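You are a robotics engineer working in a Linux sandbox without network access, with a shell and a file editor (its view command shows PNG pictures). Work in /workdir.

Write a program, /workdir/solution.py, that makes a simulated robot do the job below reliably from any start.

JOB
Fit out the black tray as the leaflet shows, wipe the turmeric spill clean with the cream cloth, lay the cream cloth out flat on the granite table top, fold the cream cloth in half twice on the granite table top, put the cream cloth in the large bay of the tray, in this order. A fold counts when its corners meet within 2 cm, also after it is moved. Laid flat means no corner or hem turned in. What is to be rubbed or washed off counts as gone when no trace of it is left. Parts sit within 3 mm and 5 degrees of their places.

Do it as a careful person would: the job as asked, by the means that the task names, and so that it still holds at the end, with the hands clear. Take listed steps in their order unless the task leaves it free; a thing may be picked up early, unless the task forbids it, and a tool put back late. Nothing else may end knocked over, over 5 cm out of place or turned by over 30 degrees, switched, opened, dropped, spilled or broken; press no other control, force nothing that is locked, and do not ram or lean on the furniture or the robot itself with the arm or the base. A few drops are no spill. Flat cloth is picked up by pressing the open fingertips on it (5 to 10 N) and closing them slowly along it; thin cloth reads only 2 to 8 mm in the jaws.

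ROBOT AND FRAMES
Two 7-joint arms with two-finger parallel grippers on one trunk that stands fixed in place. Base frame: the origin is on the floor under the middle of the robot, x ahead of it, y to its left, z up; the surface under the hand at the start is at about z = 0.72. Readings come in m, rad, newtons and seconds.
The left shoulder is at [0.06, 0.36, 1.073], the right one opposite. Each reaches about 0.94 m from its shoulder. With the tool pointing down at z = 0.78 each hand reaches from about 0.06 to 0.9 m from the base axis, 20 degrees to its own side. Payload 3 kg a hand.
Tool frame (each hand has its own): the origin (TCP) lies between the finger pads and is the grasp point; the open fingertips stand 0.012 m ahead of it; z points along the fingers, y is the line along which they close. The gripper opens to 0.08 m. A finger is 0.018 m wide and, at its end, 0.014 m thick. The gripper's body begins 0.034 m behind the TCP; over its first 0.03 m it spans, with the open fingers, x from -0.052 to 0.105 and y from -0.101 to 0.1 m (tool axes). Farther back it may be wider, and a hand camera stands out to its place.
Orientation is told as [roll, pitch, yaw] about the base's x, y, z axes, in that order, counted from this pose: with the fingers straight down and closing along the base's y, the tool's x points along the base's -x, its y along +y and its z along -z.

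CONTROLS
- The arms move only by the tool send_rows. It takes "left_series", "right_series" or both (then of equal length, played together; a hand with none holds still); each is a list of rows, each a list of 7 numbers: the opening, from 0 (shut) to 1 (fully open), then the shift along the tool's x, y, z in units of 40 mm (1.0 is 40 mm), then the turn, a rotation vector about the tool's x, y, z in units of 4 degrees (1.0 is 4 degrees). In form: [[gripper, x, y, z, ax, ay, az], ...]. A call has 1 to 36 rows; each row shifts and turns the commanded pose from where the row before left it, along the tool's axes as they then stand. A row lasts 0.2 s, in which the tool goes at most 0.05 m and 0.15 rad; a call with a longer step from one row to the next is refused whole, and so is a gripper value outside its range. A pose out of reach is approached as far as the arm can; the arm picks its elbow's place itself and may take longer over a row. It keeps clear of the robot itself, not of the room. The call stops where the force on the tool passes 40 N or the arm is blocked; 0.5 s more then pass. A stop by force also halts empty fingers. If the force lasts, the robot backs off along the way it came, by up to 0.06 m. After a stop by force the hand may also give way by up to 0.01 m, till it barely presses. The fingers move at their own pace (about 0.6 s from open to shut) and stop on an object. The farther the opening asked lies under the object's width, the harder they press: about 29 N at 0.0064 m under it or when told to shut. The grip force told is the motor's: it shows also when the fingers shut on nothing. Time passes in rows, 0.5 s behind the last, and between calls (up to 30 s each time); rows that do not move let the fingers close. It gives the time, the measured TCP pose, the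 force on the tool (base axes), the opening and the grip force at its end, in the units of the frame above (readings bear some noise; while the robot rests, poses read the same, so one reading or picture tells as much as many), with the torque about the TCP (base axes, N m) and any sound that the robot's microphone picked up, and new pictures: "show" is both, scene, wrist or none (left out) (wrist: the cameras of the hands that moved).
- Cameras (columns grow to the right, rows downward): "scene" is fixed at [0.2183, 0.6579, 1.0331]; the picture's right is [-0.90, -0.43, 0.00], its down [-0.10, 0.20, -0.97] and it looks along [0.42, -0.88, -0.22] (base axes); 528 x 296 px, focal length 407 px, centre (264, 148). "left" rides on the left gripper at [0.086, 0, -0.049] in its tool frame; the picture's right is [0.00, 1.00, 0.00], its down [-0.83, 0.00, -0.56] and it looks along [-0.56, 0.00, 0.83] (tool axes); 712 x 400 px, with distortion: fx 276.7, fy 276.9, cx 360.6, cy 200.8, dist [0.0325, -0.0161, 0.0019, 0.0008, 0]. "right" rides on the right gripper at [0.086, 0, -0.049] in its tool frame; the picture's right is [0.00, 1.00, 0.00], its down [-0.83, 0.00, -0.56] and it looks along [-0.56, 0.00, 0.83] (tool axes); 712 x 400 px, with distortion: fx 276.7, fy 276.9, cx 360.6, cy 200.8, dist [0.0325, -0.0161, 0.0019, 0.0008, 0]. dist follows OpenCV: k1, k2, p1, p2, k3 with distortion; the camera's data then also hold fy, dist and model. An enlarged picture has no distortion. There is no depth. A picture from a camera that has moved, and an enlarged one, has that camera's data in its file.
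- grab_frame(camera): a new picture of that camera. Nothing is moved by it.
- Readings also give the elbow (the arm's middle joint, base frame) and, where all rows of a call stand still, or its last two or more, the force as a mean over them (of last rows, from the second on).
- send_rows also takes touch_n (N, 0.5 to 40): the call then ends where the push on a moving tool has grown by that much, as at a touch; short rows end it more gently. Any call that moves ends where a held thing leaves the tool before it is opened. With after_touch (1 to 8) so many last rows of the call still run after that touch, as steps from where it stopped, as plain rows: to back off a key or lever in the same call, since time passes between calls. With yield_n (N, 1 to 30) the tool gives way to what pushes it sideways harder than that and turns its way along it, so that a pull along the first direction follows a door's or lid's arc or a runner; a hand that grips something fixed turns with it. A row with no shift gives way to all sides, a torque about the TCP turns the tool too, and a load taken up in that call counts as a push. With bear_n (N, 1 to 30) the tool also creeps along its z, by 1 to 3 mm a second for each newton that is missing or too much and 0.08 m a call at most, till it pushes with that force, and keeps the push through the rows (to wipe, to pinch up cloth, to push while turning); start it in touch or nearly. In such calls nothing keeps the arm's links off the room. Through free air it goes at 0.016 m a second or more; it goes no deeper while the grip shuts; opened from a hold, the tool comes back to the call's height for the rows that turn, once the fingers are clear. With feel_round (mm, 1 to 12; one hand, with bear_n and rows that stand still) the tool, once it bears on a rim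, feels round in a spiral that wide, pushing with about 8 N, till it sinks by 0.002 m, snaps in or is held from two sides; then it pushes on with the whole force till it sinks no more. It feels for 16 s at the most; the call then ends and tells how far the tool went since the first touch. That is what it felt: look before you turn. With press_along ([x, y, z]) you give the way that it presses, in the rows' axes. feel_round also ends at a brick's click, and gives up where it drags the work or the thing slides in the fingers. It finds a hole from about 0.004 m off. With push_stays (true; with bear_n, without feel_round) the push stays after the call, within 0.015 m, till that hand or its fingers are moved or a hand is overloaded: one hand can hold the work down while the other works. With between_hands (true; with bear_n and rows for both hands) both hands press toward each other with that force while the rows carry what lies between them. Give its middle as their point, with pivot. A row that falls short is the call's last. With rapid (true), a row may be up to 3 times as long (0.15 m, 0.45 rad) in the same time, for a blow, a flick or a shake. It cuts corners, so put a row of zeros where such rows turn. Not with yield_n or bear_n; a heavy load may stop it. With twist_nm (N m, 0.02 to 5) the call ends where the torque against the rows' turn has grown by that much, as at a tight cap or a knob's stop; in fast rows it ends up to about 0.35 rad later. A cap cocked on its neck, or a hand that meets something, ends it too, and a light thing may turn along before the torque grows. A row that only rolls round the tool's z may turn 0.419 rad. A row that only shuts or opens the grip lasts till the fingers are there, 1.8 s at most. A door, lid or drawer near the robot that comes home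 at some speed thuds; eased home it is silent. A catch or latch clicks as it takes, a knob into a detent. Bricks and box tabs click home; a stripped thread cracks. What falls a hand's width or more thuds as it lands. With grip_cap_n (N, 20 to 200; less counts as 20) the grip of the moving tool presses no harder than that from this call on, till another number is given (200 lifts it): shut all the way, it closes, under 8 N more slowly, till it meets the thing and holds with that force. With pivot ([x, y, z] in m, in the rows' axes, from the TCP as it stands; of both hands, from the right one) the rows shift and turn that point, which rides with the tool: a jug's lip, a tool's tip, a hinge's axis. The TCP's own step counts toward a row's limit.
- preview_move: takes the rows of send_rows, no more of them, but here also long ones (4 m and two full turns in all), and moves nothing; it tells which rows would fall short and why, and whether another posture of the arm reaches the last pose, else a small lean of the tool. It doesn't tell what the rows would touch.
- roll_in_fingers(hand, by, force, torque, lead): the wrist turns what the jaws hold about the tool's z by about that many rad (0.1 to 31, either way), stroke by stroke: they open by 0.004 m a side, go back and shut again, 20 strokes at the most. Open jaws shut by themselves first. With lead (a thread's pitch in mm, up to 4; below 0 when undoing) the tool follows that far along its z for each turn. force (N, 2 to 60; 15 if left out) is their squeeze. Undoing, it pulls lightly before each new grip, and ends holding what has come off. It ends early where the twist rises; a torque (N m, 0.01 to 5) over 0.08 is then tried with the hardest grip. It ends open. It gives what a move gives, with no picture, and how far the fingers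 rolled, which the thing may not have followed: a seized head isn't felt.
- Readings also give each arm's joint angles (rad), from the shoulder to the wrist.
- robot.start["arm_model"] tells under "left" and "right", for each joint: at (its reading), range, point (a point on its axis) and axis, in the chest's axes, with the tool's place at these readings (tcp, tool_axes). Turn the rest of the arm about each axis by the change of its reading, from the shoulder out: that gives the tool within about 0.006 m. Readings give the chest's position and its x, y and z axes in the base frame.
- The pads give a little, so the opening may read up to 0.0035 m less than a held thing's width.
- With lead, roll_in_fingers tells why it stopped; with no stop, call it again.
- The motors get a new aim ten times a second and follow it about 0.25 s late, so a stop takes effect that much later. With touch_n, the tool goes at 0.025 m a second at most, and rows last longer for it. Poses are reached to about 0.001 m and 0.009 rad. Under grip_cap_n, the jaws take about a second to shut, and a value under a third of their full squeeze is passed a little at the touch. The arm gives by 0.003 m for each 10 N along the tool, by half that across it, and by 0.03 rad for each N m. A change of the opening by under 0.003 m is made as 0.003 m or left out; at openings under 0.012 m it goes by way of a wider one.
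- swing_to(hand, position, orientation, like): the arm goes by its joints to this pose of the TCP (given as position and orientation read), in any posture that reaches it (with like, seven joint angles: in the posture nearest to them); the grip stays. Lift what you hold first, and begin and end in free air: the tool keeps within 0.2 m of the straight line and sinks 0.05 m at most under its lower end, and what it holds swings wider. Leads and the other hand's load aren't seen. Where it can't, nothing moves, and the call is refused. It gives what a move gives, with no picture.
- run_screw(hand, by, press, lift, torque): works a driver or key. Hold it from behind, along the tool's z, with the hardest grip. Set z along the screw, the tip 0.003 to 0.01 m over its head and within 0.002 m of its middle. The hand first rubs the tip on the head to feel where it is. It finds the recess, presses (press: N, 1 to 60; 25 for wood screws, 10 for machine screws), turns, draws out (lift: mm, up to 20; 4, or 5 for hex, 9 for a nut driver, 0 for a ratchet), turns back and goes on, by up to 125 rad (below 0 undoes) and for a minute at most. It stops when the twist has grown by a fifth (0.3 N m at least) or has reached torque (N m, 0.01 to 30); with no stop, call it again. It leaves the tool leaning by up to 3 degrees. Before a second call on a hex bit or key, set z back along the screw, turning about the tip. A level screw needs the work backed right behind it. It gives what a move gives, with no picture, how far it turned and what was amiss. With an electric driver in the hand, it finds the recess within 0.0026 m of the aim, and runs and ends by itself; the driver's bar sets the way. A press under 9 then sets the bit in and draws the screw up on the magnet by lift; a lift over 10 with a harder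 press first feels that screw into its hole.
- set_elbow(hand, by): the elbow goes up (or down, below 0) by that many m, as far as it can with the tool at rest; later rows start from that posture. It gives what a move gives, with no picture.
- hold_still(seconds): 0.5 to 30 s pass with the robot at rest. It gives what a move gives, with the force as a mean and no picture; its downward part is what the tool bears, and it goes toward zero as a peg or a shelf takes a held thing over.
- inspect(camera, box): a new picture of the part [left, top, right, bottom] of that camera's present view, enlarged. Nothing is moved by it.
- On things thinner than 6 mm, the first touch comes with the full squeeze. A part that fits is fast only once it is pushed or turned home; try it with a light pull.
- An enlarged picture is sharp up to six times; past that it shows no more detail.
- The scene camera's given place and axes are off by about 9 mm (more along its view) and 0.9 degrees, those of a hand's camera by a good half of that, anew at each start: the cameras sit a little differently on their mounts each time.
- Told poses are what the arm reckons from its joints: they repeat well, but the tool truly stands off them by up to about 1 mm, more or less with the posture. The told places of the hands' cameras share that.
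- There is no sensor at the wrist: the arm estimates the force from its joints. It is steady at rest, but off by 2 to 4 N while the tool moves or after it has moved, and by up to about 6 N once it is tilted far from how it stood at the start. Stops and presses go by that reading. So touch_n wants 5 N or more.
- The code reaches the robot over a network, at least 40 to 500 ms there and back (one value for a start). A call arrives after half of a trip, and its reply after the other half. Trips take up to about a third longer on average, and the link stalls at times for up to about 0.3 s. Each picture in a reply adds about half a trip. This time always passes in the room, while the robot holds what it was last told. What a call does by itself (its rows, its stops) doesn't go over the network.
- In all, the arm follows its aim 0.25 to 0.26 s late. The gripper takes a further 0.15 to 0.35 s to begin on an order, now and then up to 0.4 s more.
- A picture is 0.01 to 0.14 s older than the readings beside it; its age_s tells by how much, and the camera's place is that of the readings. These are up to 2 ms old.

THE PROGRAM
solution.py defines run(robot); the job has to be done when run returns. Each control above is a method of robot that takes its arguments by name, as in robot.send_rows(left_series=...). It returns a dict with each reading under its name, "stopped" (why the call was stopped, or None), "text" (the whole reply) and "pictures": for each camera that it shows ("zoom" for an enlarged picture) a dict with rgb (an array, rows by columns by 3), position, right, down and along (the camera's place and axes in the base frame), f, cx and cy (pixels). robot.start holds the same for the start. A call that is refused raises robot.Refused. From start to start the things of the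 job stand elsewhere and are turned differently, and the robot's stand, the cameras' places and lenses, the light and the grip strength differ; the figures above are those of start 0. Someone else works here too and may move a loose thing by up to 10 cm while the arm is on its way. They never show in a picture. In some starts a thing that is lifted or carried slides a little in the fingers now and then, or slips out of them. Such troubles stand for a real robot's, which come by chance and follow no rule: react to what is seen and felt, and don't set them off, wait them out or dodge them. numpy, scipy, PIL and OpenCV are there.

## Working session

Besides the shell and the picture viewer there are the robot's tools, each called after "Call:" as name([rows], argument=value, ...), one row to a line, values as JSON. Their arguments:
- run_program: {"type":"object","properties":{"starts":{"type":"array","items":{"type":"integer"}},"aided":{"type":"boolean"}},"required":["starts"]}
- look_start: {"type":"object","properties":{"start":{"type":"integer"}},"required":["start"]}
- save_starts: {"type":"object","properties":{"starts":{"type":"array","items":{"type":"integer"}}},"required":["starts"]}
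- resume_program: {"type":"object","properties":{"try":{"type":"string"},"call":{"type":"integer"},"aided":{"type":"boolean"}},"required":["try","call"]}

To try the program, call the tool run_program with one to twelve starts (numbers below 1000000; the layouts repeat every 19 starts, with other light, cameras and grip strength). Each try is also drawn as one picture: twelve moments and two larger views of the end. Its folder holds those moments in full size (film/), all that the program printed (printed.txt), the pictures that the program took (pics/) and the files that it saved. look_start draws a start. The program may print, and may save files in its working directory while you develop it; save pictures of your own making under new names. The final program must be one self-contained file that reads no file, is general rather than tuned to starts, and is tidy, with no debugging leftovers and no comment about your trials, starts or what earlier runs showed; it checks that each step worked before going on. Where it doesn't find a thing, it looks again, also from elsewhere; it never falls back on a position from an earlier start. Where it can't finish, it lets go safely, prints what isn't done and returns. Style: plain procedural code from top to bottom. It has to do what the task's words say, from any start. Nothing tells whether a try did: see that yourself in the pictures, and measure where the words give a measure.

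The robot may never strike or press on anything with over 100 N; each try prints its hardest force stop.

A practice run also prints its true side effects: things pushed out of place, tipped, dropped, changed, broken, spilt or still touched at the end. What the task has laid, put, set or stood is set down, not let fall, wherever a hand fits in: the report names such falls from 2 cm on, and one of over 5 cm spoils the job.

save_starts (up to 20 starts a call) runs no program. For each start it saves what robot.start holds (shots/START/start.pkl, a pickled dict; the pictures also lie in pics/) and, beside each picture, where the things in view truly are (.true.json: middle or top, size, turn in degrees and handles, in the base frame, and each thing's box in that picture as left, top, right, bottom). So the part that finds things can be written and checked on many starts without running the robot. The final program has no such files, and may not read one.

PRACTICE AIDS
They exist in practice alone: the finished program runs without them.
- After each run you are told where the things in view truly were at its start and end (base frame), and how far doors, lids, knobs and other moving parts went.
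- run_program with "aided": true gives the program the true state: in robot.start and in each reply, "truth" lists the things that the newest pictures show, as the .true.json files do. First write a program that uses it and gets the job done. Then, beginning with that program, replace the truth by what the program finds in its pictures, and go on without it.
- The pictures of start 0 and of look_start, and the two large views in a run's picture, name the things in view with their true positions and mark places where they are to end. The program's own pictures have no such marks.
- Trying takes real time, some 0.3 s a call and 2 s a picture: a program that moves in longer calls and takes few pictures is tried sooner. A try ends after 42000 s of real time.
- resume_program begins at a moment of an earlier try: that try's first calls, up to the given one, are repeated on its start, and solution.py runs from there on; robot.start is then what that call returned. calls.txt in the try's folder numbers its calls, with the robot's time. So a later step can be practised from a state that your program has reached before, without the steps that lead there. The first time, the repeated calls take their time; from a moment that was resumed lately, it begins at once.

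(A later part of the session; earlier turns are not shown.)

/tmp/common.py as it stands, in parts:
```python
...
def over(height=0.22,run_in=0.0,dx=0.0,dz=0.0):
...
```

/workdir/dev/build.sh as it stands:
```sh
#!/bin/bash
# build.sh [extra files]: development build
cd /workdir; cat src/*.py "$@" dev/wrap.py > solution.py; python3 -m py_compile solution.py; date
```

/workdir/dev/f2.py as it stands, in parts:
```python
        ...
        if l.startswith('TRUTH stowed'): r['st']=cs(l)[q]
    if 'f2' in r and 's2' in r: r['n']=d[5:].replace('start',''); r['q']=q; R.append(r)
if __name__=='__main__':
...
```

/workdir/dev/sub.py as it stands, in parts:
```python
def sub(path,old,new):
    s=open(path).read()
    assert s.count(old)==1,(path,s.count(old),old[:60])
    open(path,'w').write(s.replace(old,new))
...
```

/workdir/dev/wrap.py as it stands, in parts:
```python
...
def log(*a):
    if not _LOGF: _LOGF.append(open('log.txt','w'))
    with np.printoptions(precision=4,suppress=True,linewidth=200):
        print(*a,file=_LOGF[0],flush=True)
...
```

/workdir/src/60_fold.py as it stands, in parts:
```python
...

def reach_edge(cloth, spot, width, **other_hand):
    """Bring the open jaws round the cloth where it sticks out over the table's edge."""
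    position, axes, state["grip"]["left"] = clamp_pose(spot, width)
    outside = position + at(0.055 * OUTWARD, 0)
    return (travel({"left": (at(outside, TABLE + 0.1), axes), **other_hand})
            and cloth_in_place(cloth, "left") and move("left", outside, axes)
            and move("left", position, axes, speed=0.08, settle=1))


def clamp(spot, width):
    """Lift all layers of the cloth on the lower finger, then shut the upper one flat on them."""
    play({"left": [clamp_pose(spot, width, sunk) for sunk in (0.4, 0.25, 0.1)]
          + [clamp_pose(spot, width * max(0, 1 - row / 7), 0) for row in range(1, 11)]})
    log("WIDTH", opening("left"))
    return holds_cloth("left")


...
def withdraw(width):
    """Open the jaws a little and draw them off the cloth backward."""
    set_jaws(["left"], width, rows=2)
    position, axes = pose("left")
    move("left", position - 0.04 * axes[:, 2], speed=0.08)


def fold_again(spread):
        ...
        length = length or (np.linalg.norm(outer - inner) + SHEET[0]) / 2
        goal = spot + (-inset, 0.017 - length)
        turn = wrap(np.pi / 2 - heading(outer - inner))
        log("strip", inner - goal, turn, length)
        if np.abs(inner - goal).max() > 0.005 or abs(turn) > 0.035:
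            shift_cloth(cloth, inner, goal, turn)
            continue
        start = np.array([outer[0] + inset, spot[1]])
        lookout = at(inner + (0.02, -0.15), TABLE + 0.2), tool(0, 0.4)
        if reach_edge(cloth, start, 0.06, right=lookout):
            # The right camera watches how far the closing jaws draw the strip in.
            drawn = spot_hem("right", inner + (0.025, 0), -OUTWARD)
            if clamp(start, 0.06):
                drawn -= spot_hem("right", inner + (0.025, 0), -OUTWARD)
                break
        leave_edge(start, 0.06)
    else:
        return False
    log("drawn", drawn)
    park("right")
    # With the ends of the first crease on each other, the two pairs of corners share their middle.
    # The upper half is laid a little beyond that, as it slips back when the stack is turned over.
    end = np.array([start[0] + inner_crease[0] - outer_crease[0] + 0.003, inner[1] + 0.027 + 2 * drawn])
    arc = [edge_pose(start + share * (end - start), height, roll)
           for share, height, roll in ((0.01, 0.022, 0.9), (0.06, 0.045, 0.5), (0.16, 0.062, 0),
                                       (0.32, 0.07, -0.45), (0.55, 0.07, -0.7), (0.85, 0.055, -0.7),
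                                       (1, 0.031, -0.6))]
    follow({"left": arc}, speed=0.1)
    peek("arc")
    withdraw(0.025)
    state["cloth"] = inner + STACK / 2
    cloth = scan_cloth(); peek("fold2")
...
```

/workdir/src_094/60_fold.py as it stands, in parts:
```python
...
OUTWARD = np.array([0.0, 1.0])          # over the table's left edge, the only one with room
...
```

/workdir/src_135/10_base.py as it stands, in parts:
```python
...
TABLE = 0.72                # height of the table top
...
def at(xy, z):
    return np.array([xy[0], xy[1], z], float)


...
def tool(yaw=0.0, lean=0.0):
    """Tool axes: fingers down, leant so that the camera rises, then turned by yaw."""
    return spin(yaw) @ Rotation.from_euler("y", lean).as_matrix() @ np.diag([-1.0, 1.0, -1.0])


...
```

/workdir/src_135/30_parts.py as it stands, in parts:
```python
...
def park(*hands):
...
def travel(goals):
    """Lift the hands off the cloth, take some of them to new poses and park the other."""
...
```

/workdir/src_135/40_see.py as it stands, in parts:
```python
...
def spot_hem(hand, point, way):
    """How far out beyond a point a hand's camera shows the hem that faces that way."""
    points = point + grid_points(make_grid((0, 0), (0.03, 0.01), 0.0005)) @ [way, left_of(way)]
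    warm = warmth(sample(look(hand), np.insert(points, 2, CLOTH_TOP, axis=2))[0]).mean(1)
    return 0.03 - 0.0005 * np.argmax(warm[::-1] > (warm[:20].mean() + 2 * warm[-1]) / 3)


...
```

```bash
cd /workdir; python3 - <<'E'
import sys; sys.path.insert(0,'dev')
from sub import *
f='src/60_fold.py'
sub(f,'''        lookout = at(inner + (0.02, -0.15), TABLE + 0.2), tool(0, 0.4)
        if reach_edge(cloth, start, 0.06, right=lookout):
            # The right camera watches how far the closing jaws draw the strip in.
            drawn = spot_hem("right", inner + (0.025, 0), -OUTWARD)
            if clamp(start, 0.06):
                drawn -= spot_hem("right", inner + (0.025, 0), -OUTWARD)
                break
''','''        if reach_edge(cloth, start, 0.06) and clamp(start, 0.06):
            break
''')
sub(f,'''    log("drawn", drawn)
    park("right")
''','')
sub(f,'''    # The upper half is laid a little beyond that, as it slips back when the stack is turned over.
    end = np.array([start[0] + inner_crease[0] - outer_crease[0] + 0.003, inner[1] + 0.027 + 2 * drawn])
''','''    end = np.array([start[0] + inner_crease[0] - outer_crease[0] - 0.001, inner[1] + 0.025])
''')
sub(f,'def reach_edge(cloth, spot, width, **other_hand):','def reach_edge(cloth, spot, width):')
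sub(f,'''travel({"left": (at(outside, TABLE + 0.1), axes), **other_hand})''','''travel({"left": (at(outside, TABLE + 0.1), axes)})''')
sub(f,'position - 0.04 * axes[:, 2], speed=0.08','position - 0.05 * axes[:, 2], speed=0.08')
E
cat src/20_find.py
```

```text
# ---------------------------------------------------------------- finding rigid things

# For each part: its size, how deep the fingertips take it, its seat in the tray's frame, and
# how far off the seat it may look. The pins centre the rack and the ring centres the tub.
# The tray's frame lies on the table under its middle, with x pointing to the small bay.
PARTS = {
    "rack": {"size": (0.110, 0.052, 0.028), "depth": 0.008,
             "seat": (0.115, 0.037, 0.004), "play": 0.0035},
    "tub": {"size": (0.052, 0.052, 0.044), "depth": 0.015,
            "seat": (0.115, -0.063, 0.004), "play": 0.0035},
    "scourer": {"size": (0.095, 0.050, 0.020), "depth": 0.014,
                "seat": (0.1143, 0.0367, 0.032), "play": 0.0022},
}
TRAY_SIZE = np.array([0.32, 0.21, 0.026])
TRAY_RIM = np.array([0.1587, 0.104, 0.023])
LARGE_BAY, BAY_SIZE = np.array([-0.0425, 0.0, 0.004]), np.array([0.229, 0.202])
PARTITION = 0.0735
PINS = np.array([[0.115, 0.077, 0.015], [0.115, -0.003, 0.015]])
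RING, RING_RADIUS = np.array([0.115, -0.063, 0.014]), 0.0308
LEAFLET_HALF, LEAFLET_SLOPE, LEAFLET_DEPTH, LEAFLET_HEIGHT = 0.21, 0.5, 0.195, 0.265

# Hue range in degrees, least saturation, least brightness.
COLOURS = {"rack": (40, 56, 0.45, 0.25), "tub": (66, 100, 0.38, 0.6),
           "scourer": (104, 150, 0.28, 0.12), "red": (335, 368, 0.45, 0.25)}


def hsv_of(rgb):
    return np.moveaxis(cv2.cvtColor(blur(rgb, 0.8), cv2.COLOR_RGB2HSV), 2, 0)


def coloured(rgb, name):
    hue, saturation, value = hsv_of(rgb)
    low, high, least_saturation, least_value = COLOURS[name]
    return ((hue - low) % 360 < high - low) & (saturation > least_saturation) & (value > least_value)


def frame_on_table(xy, yaw):
    return at(xy, TABLE), spin(yaw)


def placed(frame, points):
    return frame[0] + np.asarray(points) @ frame[1].T


def within(frame, points):
    return (np.asarray(points) - frame[0]) @ frame[1]


def circle(radius, z=0.0, count=48):
    angles = np.arange(count) * 2 * np.pi / count
    return np.c_[radius * np.cos(angles), radius * np.sin(angles), np.full(count, z)]


def standing_box(size, margin=0.0):
    half = np.array(size[:2]) / 2 + margin
    return box_corners((-half[0], -half[1], 0), (half[0], half[1], size[2] + margin))


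def find_leaflet(views):
    """The frame at the middle of the leaflet's front edge, with x pointing into it."""
    grid = make_grid((0.87, 0.0), (0.15, 0.6), 0.002)
    edge = np.zeros(grid["shape"], bool)
    for view in views:
        rgb, seen = top_view(view, grid)
        _, saturation, value = hsv_of(rgb)
        white = morph(seen & (value > 1.4) & (saturation < 0.125), cv2.MORPH_CLOSE, 1)
        for patch in blobs(white, 600):
            edge |= patch & (np.cumsum(patch, 0) == 1) & np.roll(seen, 2, 0)
    edge = to_world(grid, np.argwhere(edge.T)[:, ::-1])
    lines = [np.polyfit((a[1], b[1]), (a[0], b[0]), 1)
             for a in edge[::10] for b in edge[::10] if b[1] - a[1] > 0.1]
    edge = max((edge[abs(np.polyval(line, edge[:, 1]) - edge[:, 0]) < 0.004] for line in lines),
               key=len, default=edge[:0])
    edge = max((edge[abs(edge[:, 1] - y) < LEAFLET_HALF + 0.01] for y in edge[:, 1]),
               key=len, default=edge)
    if len(edge) < 100 or np.ptp(edge[:, 1]) < 1.7 * LEAFLET_HALF:
        return None
    slope, offset = np.polyfit(edge[:, 1], edge[:, 0], 1)
    middle = (edge[0, 1] + edge[-1, 1]) / 2
    return frame_on_table((slope * middle + offset - 0.003, middle), -np.arctan(slope))


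def leaflet_shade(view, margin=0.0):
    corners = [(x, side * (LEAFLET_HALF + margin), z) for side in (1, -1) for x, z in
               ((-margin, 0), (LEAFLET_DEPTH + margin, 0),
                (LEAFLET_SLOPE * LEAFLET_HEIGHT - margin, LEAFLET_HEIGHT + margin))]
    return silhouette(view, placed(state["leaflet"], corners))


def leaflet_gap(points):
    """How far each point lies outside the leaflet and its stand."""
    x, y, z = np.moveaxis(within(state["leaflet"], points), -1, 0)
    front = (LEAFLET_SLOPE * z - x) / np.hypot(1, LEAFLET_SLOPE)
    return np.max([front, abs(y) - LEAFLET_HALF - 0.005, z - LEAFLET_HEIGHT], axis=0)


def box_gap(frame, size, points):
    """How far each point lies outside a box that stands on a frame."""
    half = np.array(size) / 2
    return (abs(within(frame, points) - half * UP) - half).max(-1)


def wall_gap(points):
    """How far each point lies from the table top and from the tray's rim and partition."""
    x, y, z = within(state["tray"], points).T
    outside = np.maximum(abs(x) - TRAY_RIM[0], abs(y) - TRAY_RIM[1])
    sideways = np.minimum(abs(outside), np.maximum(abs(x - PARTITION), outside)) - 0.004
    return np.minimum(np.maximum(sideways, z - 0.0215), z)


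def seat_of(name):
    return placed(state["tray"], PARTS[name]["seat"]), state["tray"][1] @ spin(np.pi / 2)


def level_under(position):
    """The height of what a part would stand on at some place: the rack, the tray or the table."""
    point = at(position, TABLE + 0.01)
    if state["tray"] is None or box_gap(state["tray"], TRAY_SIZE, point) > 0:
        return TABLE
    on_rack = "rack" in state["seated"] and box_gap(seat_of("rack"), PARTS["rack"]["size"], point) < 0
    return seat_of("scourer" if on_rack else "rack")[0][2]


def brightness(view, points):
    rgb, seen = sample(view, np.asarray(points)[None])
    return np.where(seen[0], rgb[0].mean(1), np.nan)


def find_tray(view):
    """The tray's frame, roughly, from its dark outline and the ring or rack in its small bay."""
    grid = make_grid((0.62, -0.15), (0.38, 0.65), 0.002)
    rgb, seen = top_view(view, grid, TABLE + 0.018)
    _, saturation, value = hsv_of(rgb)
    dark = (value < 0.62) & (saturation < 0.3)
    mask = dark | (saturation > 0.3) if state["seated"] else dark
    mask = ndimage.binary_fill_holes(morph(mask & seen, cv2.MORPH_CLOSE, 2))
    for patch in blobs(morph(mask, cv2.MORPH_OPEN, 12), 10000):
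        centre, sides, angle = cv2.minAreaRect(np.argwhere(patch).astype(np.float32))
        misfit = np.abs(np.sort(sides)[::-1] * grid["step"] - TRAY_SIZE[:2]).max()
        if misfit > 0.045 or dark[patch & ~morph(patch, cv2.MORPH_ERODE, 3)].mean() < 0.55:
            continue
        yaw = np.radians(angle + (90 if sides[0] < sides[1] else 0))
        frames = [frame_on_table(to_world(grid, centre), yaw + turn) for turn in (0, np.pi)]
        if state["seated"]:
            to_rack = (np.argwhere(coloured(rgb, "rack") & patch) - centre).sum(0)
            return max(frames, key=lambda frame: frame[1][:2, 0] @ to_rack)
        disc = RING + np.vstack([circle(radius) for radius in np.arange(0.01, 0.034, 0.002)])
        ridges = {**view, "rgb": cv2.morphologyEx(view["rgb"], cv2.MORPH_TOPHAT, np.ones((7, 7)))}
        return max(frames, key=lambda frame: np.nansum(brightness(ridges, placed(frame, disc)) ** 2))
    return None


def refine_tray(view, tray):
    """The tray's frame from a close view of its pins and ring."""
    grid = make_grid(placed(tray, PINS[1]), 0.15, 0.0005)
    rgb, seen = top_view(view, grid, TABLE + PINS[0, 2])
    grey = np.log(np.clip(rgb.mean(2), 0.25, 1.0))
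    radii = np.hypot(*(np.indices((151, 151)) - 75)) * grid["step"]

    def contrast(light, dark):
        kernel = light / light.sum() - dark / dark.sum()
        return np.where(seen, cv2.filter2D(grey, -1, kernel.astype(np.float32)), -1)

    def peak(score, near, radius):
        close = np.linalg.norm(grid_points(grid) - near[:2], axis=2) < radius
        best = score[close].max()
        top = blobs(close & (score > 0.9 * best)) if best > 0.15 else []
        return to_world(grid, np.argwhere(top[0]).mean(0)) if top else None

    ring_score = contrast(abs(radii - RING_RADIUS + 0.001) < 0.001,
                          abs(radii - RING_RADIUS - 0.001) < 0.001)
    pin_score = contrast(radii < 0.0035, abs(radii - 0.0055) < 0.0015)
    ring = peak(ring_score, placed(tray, RING), 0.025)
    if ring is None:
        return None
    shift = at(ring - placed(tray, RING)[:2], 0)
    pins = [peak(pin_score, placed(tray, pin) + shift, 0.012) for pin in PINS]
    if any(pin is None for pin in pins):
        return None
    found = np.array(pins + [cast(view, project(view, at(ring, TABLE + PINS[0, 2])),
                                  TABLE + RING[2])[0, :2]])
    model = np.vstack([PINS, RING])
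    yaw = heading(found[0] - found[2]) - np.pi / 2
    origins = found - (model @ spin(yaw).T)[:, :2]
    log("tray", origins, np.degrees(yaw))
    if np.abs(origins - origins.mean(0)).max() > 0.002:
        return None
    return frame_on_table(origins.mean(0), yaw)


def tray_by_rack(view, tray):
    """The tray's frame from the rack, once that hides the pins."""
    seat = placed(tray, PARTS["rack"]["seat"])
    rack = find_part(view, "rack", seat[2])
    return rack and (at(tray[0] + 0.7 * (rack[0] - seat), TABLE), tray[1])


def rim_gaps(view, tray, slack):
    """How far the dark edge lies outside the tray's rim at points round it, and how each
    of these gaps changes as the tray is shifted and turned."""
    offsets = np.arange(-slack, slack, 0.0004)
    rates, gaps = [], []
    for along, out, side in ((0, 1, 1), (0, 1, -1), (1, 0, 1), (1, 0, -1)):
        normal = side * np.eye(3)[out]
        if within(tray, view["position"]) @ normal > TRAY_RIM[out]:
            continue
        rim = np.tile((normal + UP) * TRAY_RIM, (60, 1))
        rim[:, along] = np.linspace(-1, 1, 60) * (TRAY_RIM[along] - 0.025)
        rgb, seen = sample(view, placed(tray, rim[:, None] + offsets[:, None] * normal))
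        grey = np.log(np.clip(ndimage.gaussian_filter(rgb.max(2), (0.8, 1.5)), 0.25, 0.9))
        rising = np.gradient(grey, axis=1)
        edges = ((rising == ndimage.maximum_filter1d(rising, 13)) & (rising > 0.04)
                 & (ndimage.minimum_filter1d(grey, 17) < np.log(0.42))
                 & ndimage.minimum_filter1d(seen, 9, mode="constant"))
        for point, edge in zip(rim, edges):
            if edge.any():
                rates.append([normal[0], normal[1], left_of(point) @ normal[:2]])
                gaps.append(offsets[edge][-1])
    return np.reshape(rates, (-1, 3)), np.array(gaps)


def fit_rim(view, tray):
    """The tray's frame from a view above it; None if its rim is not near the given frame."""
    for slack in (0.022, 0.007):
        rates, gaps = rim_gaps(view, tray, slack)
        if len(gaps) < 20:
            return None
        change = np.zeros(3)
        for scale in (0.005, 0.002, 0.0007):
            change = least_squares(lambda c: rates @ c - gaps, change, loss="cauchy", f_scale=scale).x
        tray = placed(tray, at(change, 0)), tray[1] @ spin(change[2])
    agree = abs(rates @ change - gaps) < 0.0015
    log("rim", tray[0], round(np.degrees(heading(tray[1][:, 0])), 2), abs(rates[agree, :2]).sum(0), len(gaps))
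    return tray if agree.mean() > 0.6 and abs(rates[agree, :2]).sum(0).min() >= 8 else None


def tray_in_place(view):
    """Whether a view from above the tray shows its rim about where it was."""
    rates, gaps = rim_gaps(view, state["tray"], 0.008)
    log("in place", abs(rates[:, :2]).sum(0))
    return abs(rates[:, :2]).sum(0).min() >= 6


def part_model(name, view, frame):
    """Points whose outline is that of the part's coloured patch."""
    if name == "rack":
        return standing_box(PARTS[name]["size"])
    if name == "scourer":
        round_off = 0.004
        core = standing_box(np.array(PARTS[name]["size"]) - 2 * round_off) + round_off * UP
        ball = [unit(step - 1) for step in np.indices((3, 3, 3)).reshape(3, -1).T]
        return (core[:, None] + round_off * np.array(ball)).reshape(-1, 3)
    # The soap lies a little under the tub's rim, which hides its near side.
    radius, rim, soap = 0.023, PARTS[name]["size"][2], 0.040
    eye = within(frame, view["position"])
    visible = [rim * UP]
    for level, other in ((rim, soap), (soap, rim)):
        points = circle(radius, level, 72)
        crossing = eye + (points - eye) * (other - eye[2]) / (level - eye[2])
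        visible.append(points[np.linalg.norm(crossing[:, :2], axis=1) <= radius])
    return np.vstack(visible)


def fit_outline(view, patch, model, frame, freedom):
    """Shift and turn a frame, by about `freedom` at most, till its model covers the patch."""
    ways = circle(1.0, count=72)[:, :2]
    pixels = np.argwhere(patch & ~morph(patch, cv2.MORPH_ERODE, 1) | patch & border(patch))[:, ::-1]
    spans = pixels @ ways.T
    outermost = pixels[spans.argmax(0)]
    hidden = morph(~view["clear"] | border(patch), cv2.MORPH_DILATE, 3)
    cut = hidden[outermost[:, 1], outermost[:, 0]]
    top = model[:, 2].max() * UP
    spread = np.r_[freedom, 0.5]

    def moved(change):
        axes = frame[1] @ Rotation.from_rotvec(change[3:6]).as_matrix()
        return placed(frame, top + change[:3]) - axes @ top, axes

    def misfit(change):
        gap = (project(view, placed(moved(change), model)) @ ways.T).max(0) + change[6] - spans.max(0)
        return np.r_[np.where(cut, np.minimum(gap, 0), gap), change / spread]

    fit = least_squares(misfit, np.zeros(7), x_scale=spread, loss="soft_l1",
                        bounds=(-4 * spread, 4 * spread))
    result = moved(fit.x)
    metres_per_pixel = np.linalg.norm(result[0] - view["position"]) / view["matrix"][0, 0]
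    return result, float(np.sqrt(np.mean(fit.fun[:72] ** 2)) * metres_per_pixel), cut.mean()


def border(image):
    return np.pad(np.zeros(np.array(image.shape[:2]) - 2, bool), 1, constant_values=True)


def patches_of(view, mask):
    mask = morph(mask & view["clear"], cv2.MORPH_CLOSE, 2)
    return blobs(morph(mask, cv2.MORPH_OPEN, 1), 120)


def part_guesses(view, mask, name, level):
    """The patches of a mask that are not on the leaflet, each with a rough frame for the part."""
    for patch in patches_of(view, mask):
        points = cast(view, np.argwhere(patch)[:, ::-1], level + PARTS[name]["size"][2])[:, :2]
        centre, sides, angle = cv2.minAreaRect(points.astype(np.float32))
        if leaflet_shade(view)[patch].all() and within(state["leaflet"], at(centre, 0))[0] > -0.02:
            continue
        yaw = 0 if name == "tub" else np.radians(angle + (90 if sides[0] < sides[1] else 0))
        if 0.5 < max(sides) / PARTS[name]["size"][0] < 2.3:
            yield patch, (at(centre, level), spin(yaw))


def find_part(view, name, level=TABLE, least=0.004):
    """The frame under a part that stands upright on about the given level."""
    best, freedom = None, (0.03, 0.03, 1e-5, 1e-4, 1e-4, 1e-4 if name == "tub" else 0.3)
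    for patch, frame in part_guesses(view, coloured(view["rgb"], name), name, level):
        frame, error, cut = fit_outline(view, patch, part_model(name, view, frame), frame, freedom)
        log("  part", name, frame[0], round(np.degrees(heading(frame[1][:, 0])), 1), round(error * 1000, 2), round(cut, 2))
        if error < least and cut < 0.35:
            best, least = frame, error
    return best


def soap_misfit(view, patch, frame):
    """The share of the tub's patch where soap shows but should not, or the other way round."""
    mouth = placed(frame, circle(0.023, PARTS["tub"]["size"][2], 12))
    facing = (view["position"] - mouth[0]) @ frame[1][:, 2] > 0
    return np.mean((coloured(view["rgb"], "tub") != (silhouette(view, mouth) & facing))[patch])


def white_guesses(view):
    """Like part_guesses, for the tub's whole body: it shows soap and has a sharp outline."""
    _, saturation, value = hsv_of(view["rgb"])
    soap = coloured(view["rgb"], "tub")
    for level in (0.85, 1.2, 1.7):
        mask = morph(soap | (value > level) & (saturation < 0.4), cv2.MORPH_CLOSE, 2)
        for patch, guess in part_guesses(view, morph(mask, cv2.MORPH_OPEN, 3), "tub", TABLE + 0.01):
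            inner, outer = (patch ^ morph(patch, way, 4) for way in (cv2.MORPH_ERODE, cv2.MORPH_DILATE))
            if soap[patch].mean() > 0.02 and value[inner].mean() > 1.4 * value[outer].mean():
                yield patch, guess


def find_fallen(view, name):
    """The frame of a part that has fallen and leans on something, or of the tub on its side."""
    if name == "tub":
        guesses, slants = white_guesses(view), (0.5, np.pi / 2)
        model = np.vstack([circle(0.0225), circle(0.026, PARTS[name]["size"][2])])
    else:
        guesses, slants = part_guesses(view, coloured(view["rgb"], name), name, TABLE + 0.01), (0.4,)
        model = part_model(name, view, None)
    best, least, middle = None, 0.002, model.mean(0)
    for patch, guess in guesses:
        for slant, yaw in itertools.product(slants, np.arange(4) * np.pi / 2):
            axes = guess[1] @ Rotation.from_euler("yz", (slant, yaw)).as_matrix()
            centre, freedom = placed(guess, middle), [0.02] * 3 + [0.25] * 3
            if slant > 1:
                centre[2], freedom = level_under(centre) + 0.026, (1e-5, 0.02, 0.02, 0.4, 1e-4, 1e-4)
            frame = centre - axes @ middle, axes
            for _ in range(2):
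                frame, error, cut = fit_outline(view, patch, model, frame, freedom)
            error += 0.006 * soap_misfit(view, patch, frame) if name == "tub" else 0
            rests = -0.02 < placed(frame, model)[:, 2].min() - TABLE < 0.05
            if error < least and cut < 0.35 and rests and (slant > 1 or frame[1][2, 2] > 0.35):
                best, least = frame, error
    log("  fallen", name, best and (placed(best, middle), best[1][:, 2]), round(least * 1000, 2))
    return best
```

```bash
cd /workdir; cat src/30_parts.py
```

```text
# ---------------------------------------------------------------- looking round

def rest_pose(hand):
    return np.array([0.38, 0.02 + 0.46 * SIDE[hand], TABLE + 0.27]), tool()


def swing_home(hand):
    """Swing an arm by its joints to its place of rest, in the posture that it began in."""
    robot = state["robot"]
    with contextlib.suppress(robot.Refused):
        state["reading"] = robot.swing_to(
            hand=hand, position=rest_pose(hand)[0].tolist(), orientation=[0.0, 0.0, 0.0],
            like=robot.start[hand + "_joint angles"])


def is_away(hand):
    return np.linalg.norm(pose(hand)[0] - rest_pose(hand)[0]) > 0.02


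def park(*hands):
    away = list(filter(is_away, hands))
    for hand in away:
        rise(hand, TRAVEL)
    if away and not follow({hand: [rest_pose(hand)] for hand in away}):
        for hand in filter(is_away, away):
            swing_home(hand)


def unwind():
    """Put right an arm whose shoulder or forearm has wound itself up."""
    for hand in HANDS:
        joints = state["reading"][hand + "_joint angles"]
        if abs(joints[2]) > 1.7 or abs(joints[4]) > 2.4:
            park(hand)
            swing_home(hand)


def travel(goals):
    """Lift the hands off the cloth, take some of them to new poses and park the other."""
    low = {hand: [(at(pose(hand)[0], HOVER), pose(hand)[1])]
           for hand in HANDS if pose(hand)[0][2] < HOVER - 0.01}
    if low:
        follow(low, speed=0.12)
    goals = {hand: goals.get(hand, rest_pose(hand)) for hand in HANDS}
    return follow({hand: [goal] for hand, goal in goals.items()}, speed=0.24, settle=1)


def look_from(hand, position, axes):
    """Bring a hand's camera somewhere, keeping high on the way, and take a picture."""
    rise(hand, min(position[2], TRAVEL))
    move(hand, position, axes, settle=1)
    return look(hand)


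def survey(spot=None):
    """Views of a spot and then of the whole table, taken for as long as more are asked for."""
    stations = [("right", 0.46, -0.2, 0.32, 0, -0.15), ("left", 0.46, 0.2, 0.32, 0, -0.15),
                ("right", 0.5, -0.05, 0.32, 0, 0.4), ("right", 0.6, -0.35, 0.32, 0, 0.2),
                ("left", 0.55, 0.3, 0.32, 0, 0.4)]
    if spot is not None:
        hand, x = "left" if spot[1] > 0 else "right", min(spot[0], state["leaflet"][0][0] - 0.06)
        stations[:0] = [(hand, x, spot[1], 0.13, -SIDE[hand] * yaw, 0.2)
                        for yaw in (1.6, 2.8, 0, -1.3)]
    for hand, x, y, height, yaw, lean in stations:
        park(OTHER[hand])
        yield look_from(hand, (x, y, TABLE + height), tool(yaw, lean))


def calibrate():
    """Learn how each hand camera sits from views of the granite, and find the leaflet."""
    stations = (((0.60, 0.20, 0.28), 0.0, 0.45), ((0.58, 0.36, 0.18), 1.5, 0.0),
                ((0.42, 0.19, 0.18), 2.7, 0.0), ((0.36, 0.36, 0.18), 0.5, 0.0),
                ((0.46, 0.20, 0.32), 0.0, -0.15))
    pictures = {hand: [] for hand in HANDS}
    for (x, y, height), inward, lean in stations:
        follow({hand: [(np.array([x, y * SIDE[hand], TABLE + height]),
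                        tool(-inward * SIDE[hand], lean))] for hand in HANDS},
               settle=2, show="wrist")
        for hand in HANDS:
            pictures[hand].insert(0, state["reading"]["pictures"][hand])
    views = []
    for hand in HANDS:
        state["mount"][hand], state["grey"][hand] = fit_mount(pictures[hand], (0.5, 0.22 * SIDE[hand]))
        log("mount", state["mount"][hand], state["grey"][hand])
        views.append(hand_view(hand, pictures[hand][0]))
    more = survey()
    while (leaflet := find_leaflet(views)) is None:
        views.append(next(more, None))
        if views[-1] is None:
            raise RuntimeError("the leaflet was not found")
    state["leaflet"] = leaflet
    log("leaflet", leaflet[0])
    for view in views:
        note_things(view)
    note_cloth(views)


def spot_part(view, name):
    """The frame of a loose part, on whatever it stands."""
    fallen = name in state["fallen"]
    for level in TABLE + np.array([PARTS["scourer"]["seat"][2], LARGE_BAY[2], 0]):
        frame = find_part(view, name, level, 0.0011 if fallen else 0.004)
        if frame and level_under(frame[0]) > level - 0.001:
            return frame
    return find_fallen(view, name) if fallen else None


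def note_things(view):
    """Remember where a view shows the parts that are still loose, and an unknown tray."""
    state["tray"] = state["tray"] or find_tray(view)
    for name in set(PARTS) - state["seated"]:
        state["parts"][name] = spot_part(view, name) or state["parts"].get(name)


def locate_tray(close=True):
    """Measure the tray, from close above its small bay or from high above all of it, after a
    search if it is not there, till two measures agree. Gives the view."""
    lookout, lean, play = ((0.135, 0.005, 0.12), 0.0, 0.002) if close else ((0, 0, 0.24), 0.3, 0.005)
    views = survey()
    for _ in range(12):
        tray = state["tray"]
        if tray is None:
            if (view := next(views, None)) is None:
                break
            note_things(view)
            continue
        park("left")
        over = placed(tray, lookout)
        view = look_from("right", over, tool(easy_yaw("right", over, heading(tray[1][:, 0])), lean))
        rim = state["tray"] = fit_rim(view, tray)
        finer = (refine_tray(view, rim), tray_by_rack(view, rim)) if close and rim else ()
        for frame in (*finer, tray):
            if frame and rim and abs(placed(frame, PINS) - placed(rim, PINS)).max() < play:
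                state["tray"] = frame
                return view
    raise RuntimeError("the tray was not found")


def locate_part(name):
    """Where a part was last seen; it is searched for if that is not known."""
    views = survey(state["fallen"].get(name))
    while state["parts"].get(name) is None:
        view = next(views, None)
        if view is None:
            raise RuntimeError(f"the {name} was not found")
        note_things(view)
    return state["parts"][name]


# ---------------------------------------------------------------- fitting out the tray

RELAY_AREA = make_grid((0.5, 0.0), (0.22, 0.25), 0.004)


def hand_outline(width):
    """Points on the outside of a hand with its jaws so far apart, in tool axes."""
    fingers = [(x, side * (width / 2 + y), z) for x in (-0.009, 0, 0.009) for side in (1, -1)
               for y, z in ((0, TIP), (0.007, TIP), (0.014, TIP), (0.016, -0.01), (0.027, -0.028))]
    body = [(x, y, -0.035) for x in (-0.03, 0.03) for y in np.linspace(-0.101, 0.101, 9)]
    camera = [(0.105, y, -0.035) for y in (-0.025, 0.025)]
    return np.array(fingers + body + camera)


def like_turns(name, frame):
    """The axes of a frame, turned in all ways that leave the part looking the same."""
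    step = np.pi / 12 if name == "tub" else np.pi
    return [frame[1] @ spin(turn) for turn in np.arange(0, 2 * np.pi, step)]


def is_aslant(frame):
    return frame[1][2, 2] < 0.999


def gap_round(name, points):
    """How far each point lies from all that stands round a part."""
    return np.min([leaflet_gap(points), wall_gap(points)]
                  + [box_gap(frame, PARTS[other]["size"], points)
                     for other, frame in state["parts"].items() if other != name and frame], axis=0)


def plan_grasp(name, frame):
    """The plainest grasp that is in reach and clear of the part's neighbours, if there is one."""
    size, depth = PARTS[name]["size"], PARTS[name]["depth"]
    slants = np.array([(0.25, 0), (0.5, 0), (0, 0.15), (0, min(0.3, 10 * size[2]))]
                      + ([(0.95, 0), (1.2, 0)] if frame[1][2, 2] < 0.75 else []))
    best, least = None, np.inf
    for (lean, roll), hand, turned in itertools.product([(0, 0), *slants, *-slants], HANDS,
                                                        like_turns(name, frame)):
        axes = turned @ tool(0, lean) @ Rotation.from_euler("x", roll).as_matrix()
        direct = hand == "right" and lean == roll == 0
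        sunk = depth if direct else min(0.014 + 0.02 * abs(roll), size[2] - 0.045 * abs(roll))
        position = placed(frame, (size[2] + TIP - sunk - 0.014 * (abs(lean) > 0.5)) * UP)
        way_up = unit(UP - turned[2, 1] * turned[:, 1])
        if axes[2, 2] > -0.75 or not all(reachable(hand, position + lift, axes)
                                         for lift in (0, 0.07 * way_up, -0.06 * axes[:, 2])):
            continue
        gap = np.inf
        for width in (size[1] + 0.008, size[1] + 0.018):
            gap = min(gap, gap_round(name, placed((position, axes), hand_outline(width))).min())
            cost = (2 * (not direct) + 2 * abs(lean) + 8 * abs(roll) - 10 * width - 5 * way_up[2]
                    + 0.2 * abs(wrist_twist(hand, position, tool_yaw(axes)))
                    + 2000 * max(0, 0.004 - gap))
            if gap > 0.0015 and cost < least:
                least, best = cost, {"hand": hand, "position": position, "axes": axes, "lean": lean,
                                     "way_up": way_up, "width": width, "direct": direct}
    return best


def plan_press(name, top):
    """A hand, and its most upright pose, for pressing the shut fingertips on top of a part."""
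    best, most = None, -np.inf
    for lean, hand, quarters in itertools.product((0, 0.2, 0.4, 0.6), HANDS[::-1], range(4)):
        axes = tipped(tool(quarters * np.pi / 2), unit((shoulder(hand) - top)[:2]), lean)
        goal = tips_at(top, axes)
        gap = gap_round(name, placed(goal, hand_outline(0))).min()
        merit = reachable(hand, *goal) + min(gap, 0.008)
        if merit > most:
            best, most = (hand, *goal), merit
    return best


def draw_clear(name, frame):
    """Press the fingertips on a part that is hemmed in, and draw it a little toward the open."""
    half = np.array(PARTS[name]["size"]) / 2
    top = placed(frame, half * UP) + half[2] * UP
    area = grid_points(make_grid((0, 0), half[:2] + 0.025, 0.004)).reshape(-1, 2)
    area = placed((at(top, TABLE + 0.015), spin(heading(frame[1][:, 0]))), np.insert(area, 2, 0, axis=1))
    step = min(circle(0.04, count=16), key=lambda way: np.mean(gap_round(name, area + way) < 0)
               + 0.1 * np.linalg.norm((top + way)[:2] - (0.55, -0.15)))
    hand, position, axes = plan_press(name, top)
    log("draw clear", name, top, step, hand, axes[:, 2])
    park(OTHER[hand])
    state["grip"][hand] = 0.0
    rise(hand, TRAVEL)
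    if follow({hand: [(at(position, TRAVEL), axes), (position + 0.025 * UP, axes)]}, settle=1):
        move(hand, position + 0.002 * UP, speed=0.025, touch_n=6)
        play({hand: [pose(hand)] * 6}, bear_n=5)
        move(hand, pose(hand)[0] + step, speed=0.04, bear_n=5)
        move(hand, pose(hand)[0] + 0.03 * UP, speed=0.06)
    state["grip"][hand], state["parts"][name] = JAW, None


def pick_part(name):
    """Take hold of a part. Gives the grasp, or None where the part was not as expected."""
    frame, bare = locate_part(name), None
    for _ in range(4):
        grasp = plan_grasp(name, frame)
        if grasp is None:
            draw_clear(name, frame)
            return None
        hand = grasp["hand"]
        if bare is None and not grasp["direct"]:
            bare = map_bare_granite()
        log("grasp", name, hand, grasp["direct"], grasp["position"], np.array([grasp[k] for k in ("width", "lean")]), grasp["axes"][:, 2], round(tool_yaw(grasp["axes"]), 2))
        park(OTHER[hand])
        state["grip"][hand] = JAW
        over = grasp["position"] - 0.06 * grasp["axes"][:, 2]
        if np.linalg.norm(pose(hand)[0] - over) > 0.05:
            rise(hand, TRAVEL)
            move(hand, at(over, TRAVEL), grasp["axes"])
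        view = look_from(hand, over, grasp["axes"])
        state["parts"][name] = None
        note_things(view)
        before = frame
        if name != "tub" or not is_aslant(before):      # a tipped tub is judged better from above
            frame = state["parts"][name]
        if frame is None:
            return None
        turn = max((turned @ before[1].T for turned in like_turns(name, frame)), key=np.trace)
        if np.linalg.norm(frame[0] - before[0]) < 0.012 and Rotation.from_matrix(turn).magnitude() < 0.15:
            break
    else:
        return None
    position, axes = frame[0] + turn @ (grasp["position"] - before[0]), turn @ grasp["axes"]
    state["grip"][hand] = grasp["width"]
    move(hand, position + 0.028 * turn @ grasp["way_up"], axes, speed=0.06, settle=1)
    move(hand, position, axes, speed=0.03, touch_n=10)
    landed = pose(hand)[0][2] < position[2] + 0.004
    if landed:
        set_jaws([hand], 0.0, rows=1, grip_cap_n=25)
        state["reading"] = state["robot"].hold_still(seconds=0.5)
    state["parts"][name] = None
    if not (landed and holds_part(hand, name)):
        let_go(hand, grasp["width"])
        state["grip"][hand] = JAW
        return None
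    state["fallen"].pop(name, None)
    # A tub that lay on its side is turned up only so far that it drops onto its base when let go.
    (position, axes), lean = pose(hand), np.clip(grasp["lean"], -0.5, 0.6)
    foot = tool(0, grasp["lean"]) @ (within((position, axes), frame[0]) * [1, 0, 1])
    if is_aslant(frame):
        follow({hand: [(position + 0.015 * grasp["way_up"], axes),
                       (position + 0.035 * UP, tool(tool_yaw(axes), lean))]}, speed=0.06)
    return {**grasp, "bare": bare, "held": (foot @ tool(0, lean), tool(0, lean).T)}


def holds_part(hand, name):
    return -0.014 < opening(hand) - PARTS[name]["size"][1] < 0.0017


def let_go(hand, width=JAW):
    set_jaws([hand], width, rows=1)
    move(hand, pose(hand)[0] + 0.03 * UP, speed=0.06)


def set_down(hand):
    """Lower what a hand holds till it touches, wherever that is, and release it."""
    position, axes = pose(hand)
    move(hand, at(position, TABLE + TIP + 0.01), tool(tool_yaw(axes)), speed=0.025, touch_n=7)
    let_go(hand, opening(hand) + 0.02)


def measure_hold(hand, name, held, view):
    """How a part sits in the fingers now, as a frame in tool axes; None if it is not there."""
    hand_frame = pose(hand)
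    frame = placed(hand_frame, held[0]), hand_frame[1] @ held[1]
    near = silhouette(view, placed(frame, standing_box(PARTS[name]["size"])))
    patches = [patch for patch in patches_of(view, coloured(view["rgb"], name)) if near[patch].mean() > 0.5]
    if not patches or not holds_part(hand, name):
        return None
    # Of the tub only the soap shows, which tells its depth in the fingers and little else.
    freedom = ((2e-4, 2e-4, 0.004, 1e-3, 1e-3, 1e-4) if name == "tub"
               else (0.006, 0.0005, 0.004, 0.005, 0.08, 0.01))
    for _ in range(2):
        frame, error, cut = fit_outline(view, np.any(patches, axis=0), part_model(name, view, frame),
                                        frame, freedom)
    now = within(hand_frame, frame[0]), hand_frame[1].T @ frame[1]
    log("hold", name, held[0], now[0], Rotation.from_matrix(held[1].T @ now[1]).as_rotvec(), error, cut)
    return now if error < 0.0015 else held


def hand_pose_for(frame, held):
    """The pose of the hand that brings a held part to a frame."""
    axes = frame[1] @ held[1].T
    return frame[0] - axes @ held[0], axes


def carry(hand, name, held, goal):
    """Carry a part low over the table and round the leaflet, to just above a frame."""
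    position, axes = pose(hand)
    start = placed((position, axes), held[0])
    lane = min(start[0], goal[0][0], state["leaflet"][0][0] - 0.11, state["tray"][0][0] + 0.01)
    route = np.array([start, (lane, start[1], 0), (lane, goal[0][1], 0), goal[0]])
    height = TABLE + 0.044
    tub = state["parts"].get("tub")
    if name != "tub":
        way = np.concatenate([np.linspace(a, b, 20) for a, b in zip(route, route[1:])])
        if tub is None or np.linalg.norm((way - tub[0])[:, :2], axis=1).min() < 0.095:
            height = TABLE + 0.06
    turns = [axes @ held[1]] * 2 + [goal[1]] * 2
    poses = [hand_pose_for((at(point, height), turn), held) for point, turn in zip(route, turns)]
    move(hand, *poses[0], speed=0.08)
    return holds_part(hand, name) and follow({hand: poses[1:]}, speed=0.15, settle=1)


def lower_part(hand, held, goal, clearance):
    """Lower a held part onto a frame till it touches; gives the height at which it stands."""
    position, axes = hand_pose_for(goal, held)
    for _ in range(2):
        move(hand, position + clearance * UP, axes, speed=0.08, settle=2)
    move(hand, position - 0.002 * UP, axes, speed=0.01, touch_n=7)
    return pose(hand)[0][2] - position[2]


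def free_spot(bare):
    """A frame on bare granite where both hands reach well."""
    points = np.dstack([grid_points(RELAY_AREA), np.full(RELAY_AREA["shape"], TABLE)])
    for name, frame in state["parts"].items():
        if frame is not None:
            bare = bare & (box_gap(frame, PARTS[name]["size"], points) > 0.005)
    space = ndimage.distance_transform_edt(np.pad(bare, 1))[1:-1, 1:-1] * RELAY_AREA["step"]
    cost = np.linalg.norm(points[..., :2] - (0.55, 0.0), axis=2) + 10 * np.maximum(0, 0.085 - space)
    return frame_on_table(points.reshape(-1, 3)[cost.argmin()], 0.0)


def map_bare_granite():
    park("left")
    rgb, seen = top_view(look_from("right", (0.36, 0.0, TABLE + 0.32), tool(0, 0.1)), RELAY_AREA)
    _, saturation, value = hsv_of(rgb)
    return seen & ~morph((saturation > 0.1) | (value < 0.6), cv2.MORPH_OPEN, 1)


def look_at_seat(name, yaw):
    state["grip"]["right"] = JAW
    return look_from("right", placed(seat_of(name), (PARTS[name]["size"][2] + 0.07) * UP), tool(yaw))


def part_is_seated(name, view, slack=0.0):
    seat = seat_of(name)
    frame = find_part(view, name, seat[0][2])
    if frame is None:
        return False
    turn = 0 if name == "tub" else wrap(heading(frame[1][:, 0]) - heading(seat[1][:, 0]), np.pi)
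    log("seated", name, frame[0] - seat[0], np.degrees(turn))
    return (np.linalg.norm(frame[0] - seat[0]) < PARTS[name]["play"] + slack
            and abs(turn) < np.radians(3.5) + 10 * slack)


def seat_part(name, held):
    """Bring the part in the right hand to its seat and let go of it there."""
    tray_checked = False
    for _ in range(3):
        seat = seat_of(name)
        if abs(wrist_twist("right", seat[0], heading(seat[1][:, 0]))) > np.pi / 2:
            seat = seat[0], seat[1] @ spin(np.pi)
        arrived = carry("right", name, held, seat)
        view = look("right")
        held = measure_hold("right", name, held, view)
        if held is None:
            let_go("right")
            return False
        if arrived and (tray_checked or tray_in_place(view)):
            break
        if arrived:
            locate_tray()
            tray_checked = True
    else:
        set_down("right")
        return False
    standing = lower_part("right", held, seat, 0.006 if name == "scourer" else 0.016)
    log("standing", standing)
    if standing > 0.004 and name != "scourer":
        standing -= pose("right")[0][2]
        play({"right": [pose("right")] * 4}, bear_n=15, feel_round=4)
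        standing += pose("right")[0][2]
    # The fingers have no room to open between the walls of the small bay.
    rise("right", TABLE + TRAY_SIZE[2] + TIP + 0.003, speed=0.02, slack=0.001)
    let_go("right", PARTS[name]["size"][1] + 0.008)
    view = look_at_seat(name, tool_yaw(pose("right")[1]))
    locate_tray(close=name != "scourer")    # from close by, the scourer hides the rim
    return standing < 0.005 and part_is_seated(name, view)


def relay_part(name, grasp):
    """Set a part down where the right hand can take it squarely."""
    hand, spot = grasp["hand"], free_spot(grasp["bare"])
    arrived = carry(hand, name, grasp["held"], spot)
    if arrived:
        lower_part(hand, grasp["held"], spot, 0.012)
        state["parts"][name] = spot
    let_go(hand)
    return arrived


def fit_part(name):
    for _ in range(8):
        unwind()
        grasp = pick_part(name)
        if grasp and grasp["direct"] and seat_part(name, grasp["held"]):
            state["seated"].add(name)
            state["parts"][name] = seat_of(name)
            return
        if grasp is None or grasp["direct"] or not relay_part(name, grasp):
            state["fallen"][name] = min((pose(hand)[0] for hand in HANDS), key=lambda point: point[2])
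    raise RuntimeError(f"the {name} would not sit in its place")


def fit_out_tray():
    locate_tray()
    for name in PARTS:
        fit_part(name)
```

```bash
cd /workdir; sed -i "s/if 'f2' in r and 's2' in r: r\['n'\]/r.setdefault('dr',0)\n    if 'f2' in r and 's2' in r: r['n']/" dev/f2.py; dev/build.sh
```

```text
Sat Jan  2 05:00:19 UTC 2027
```

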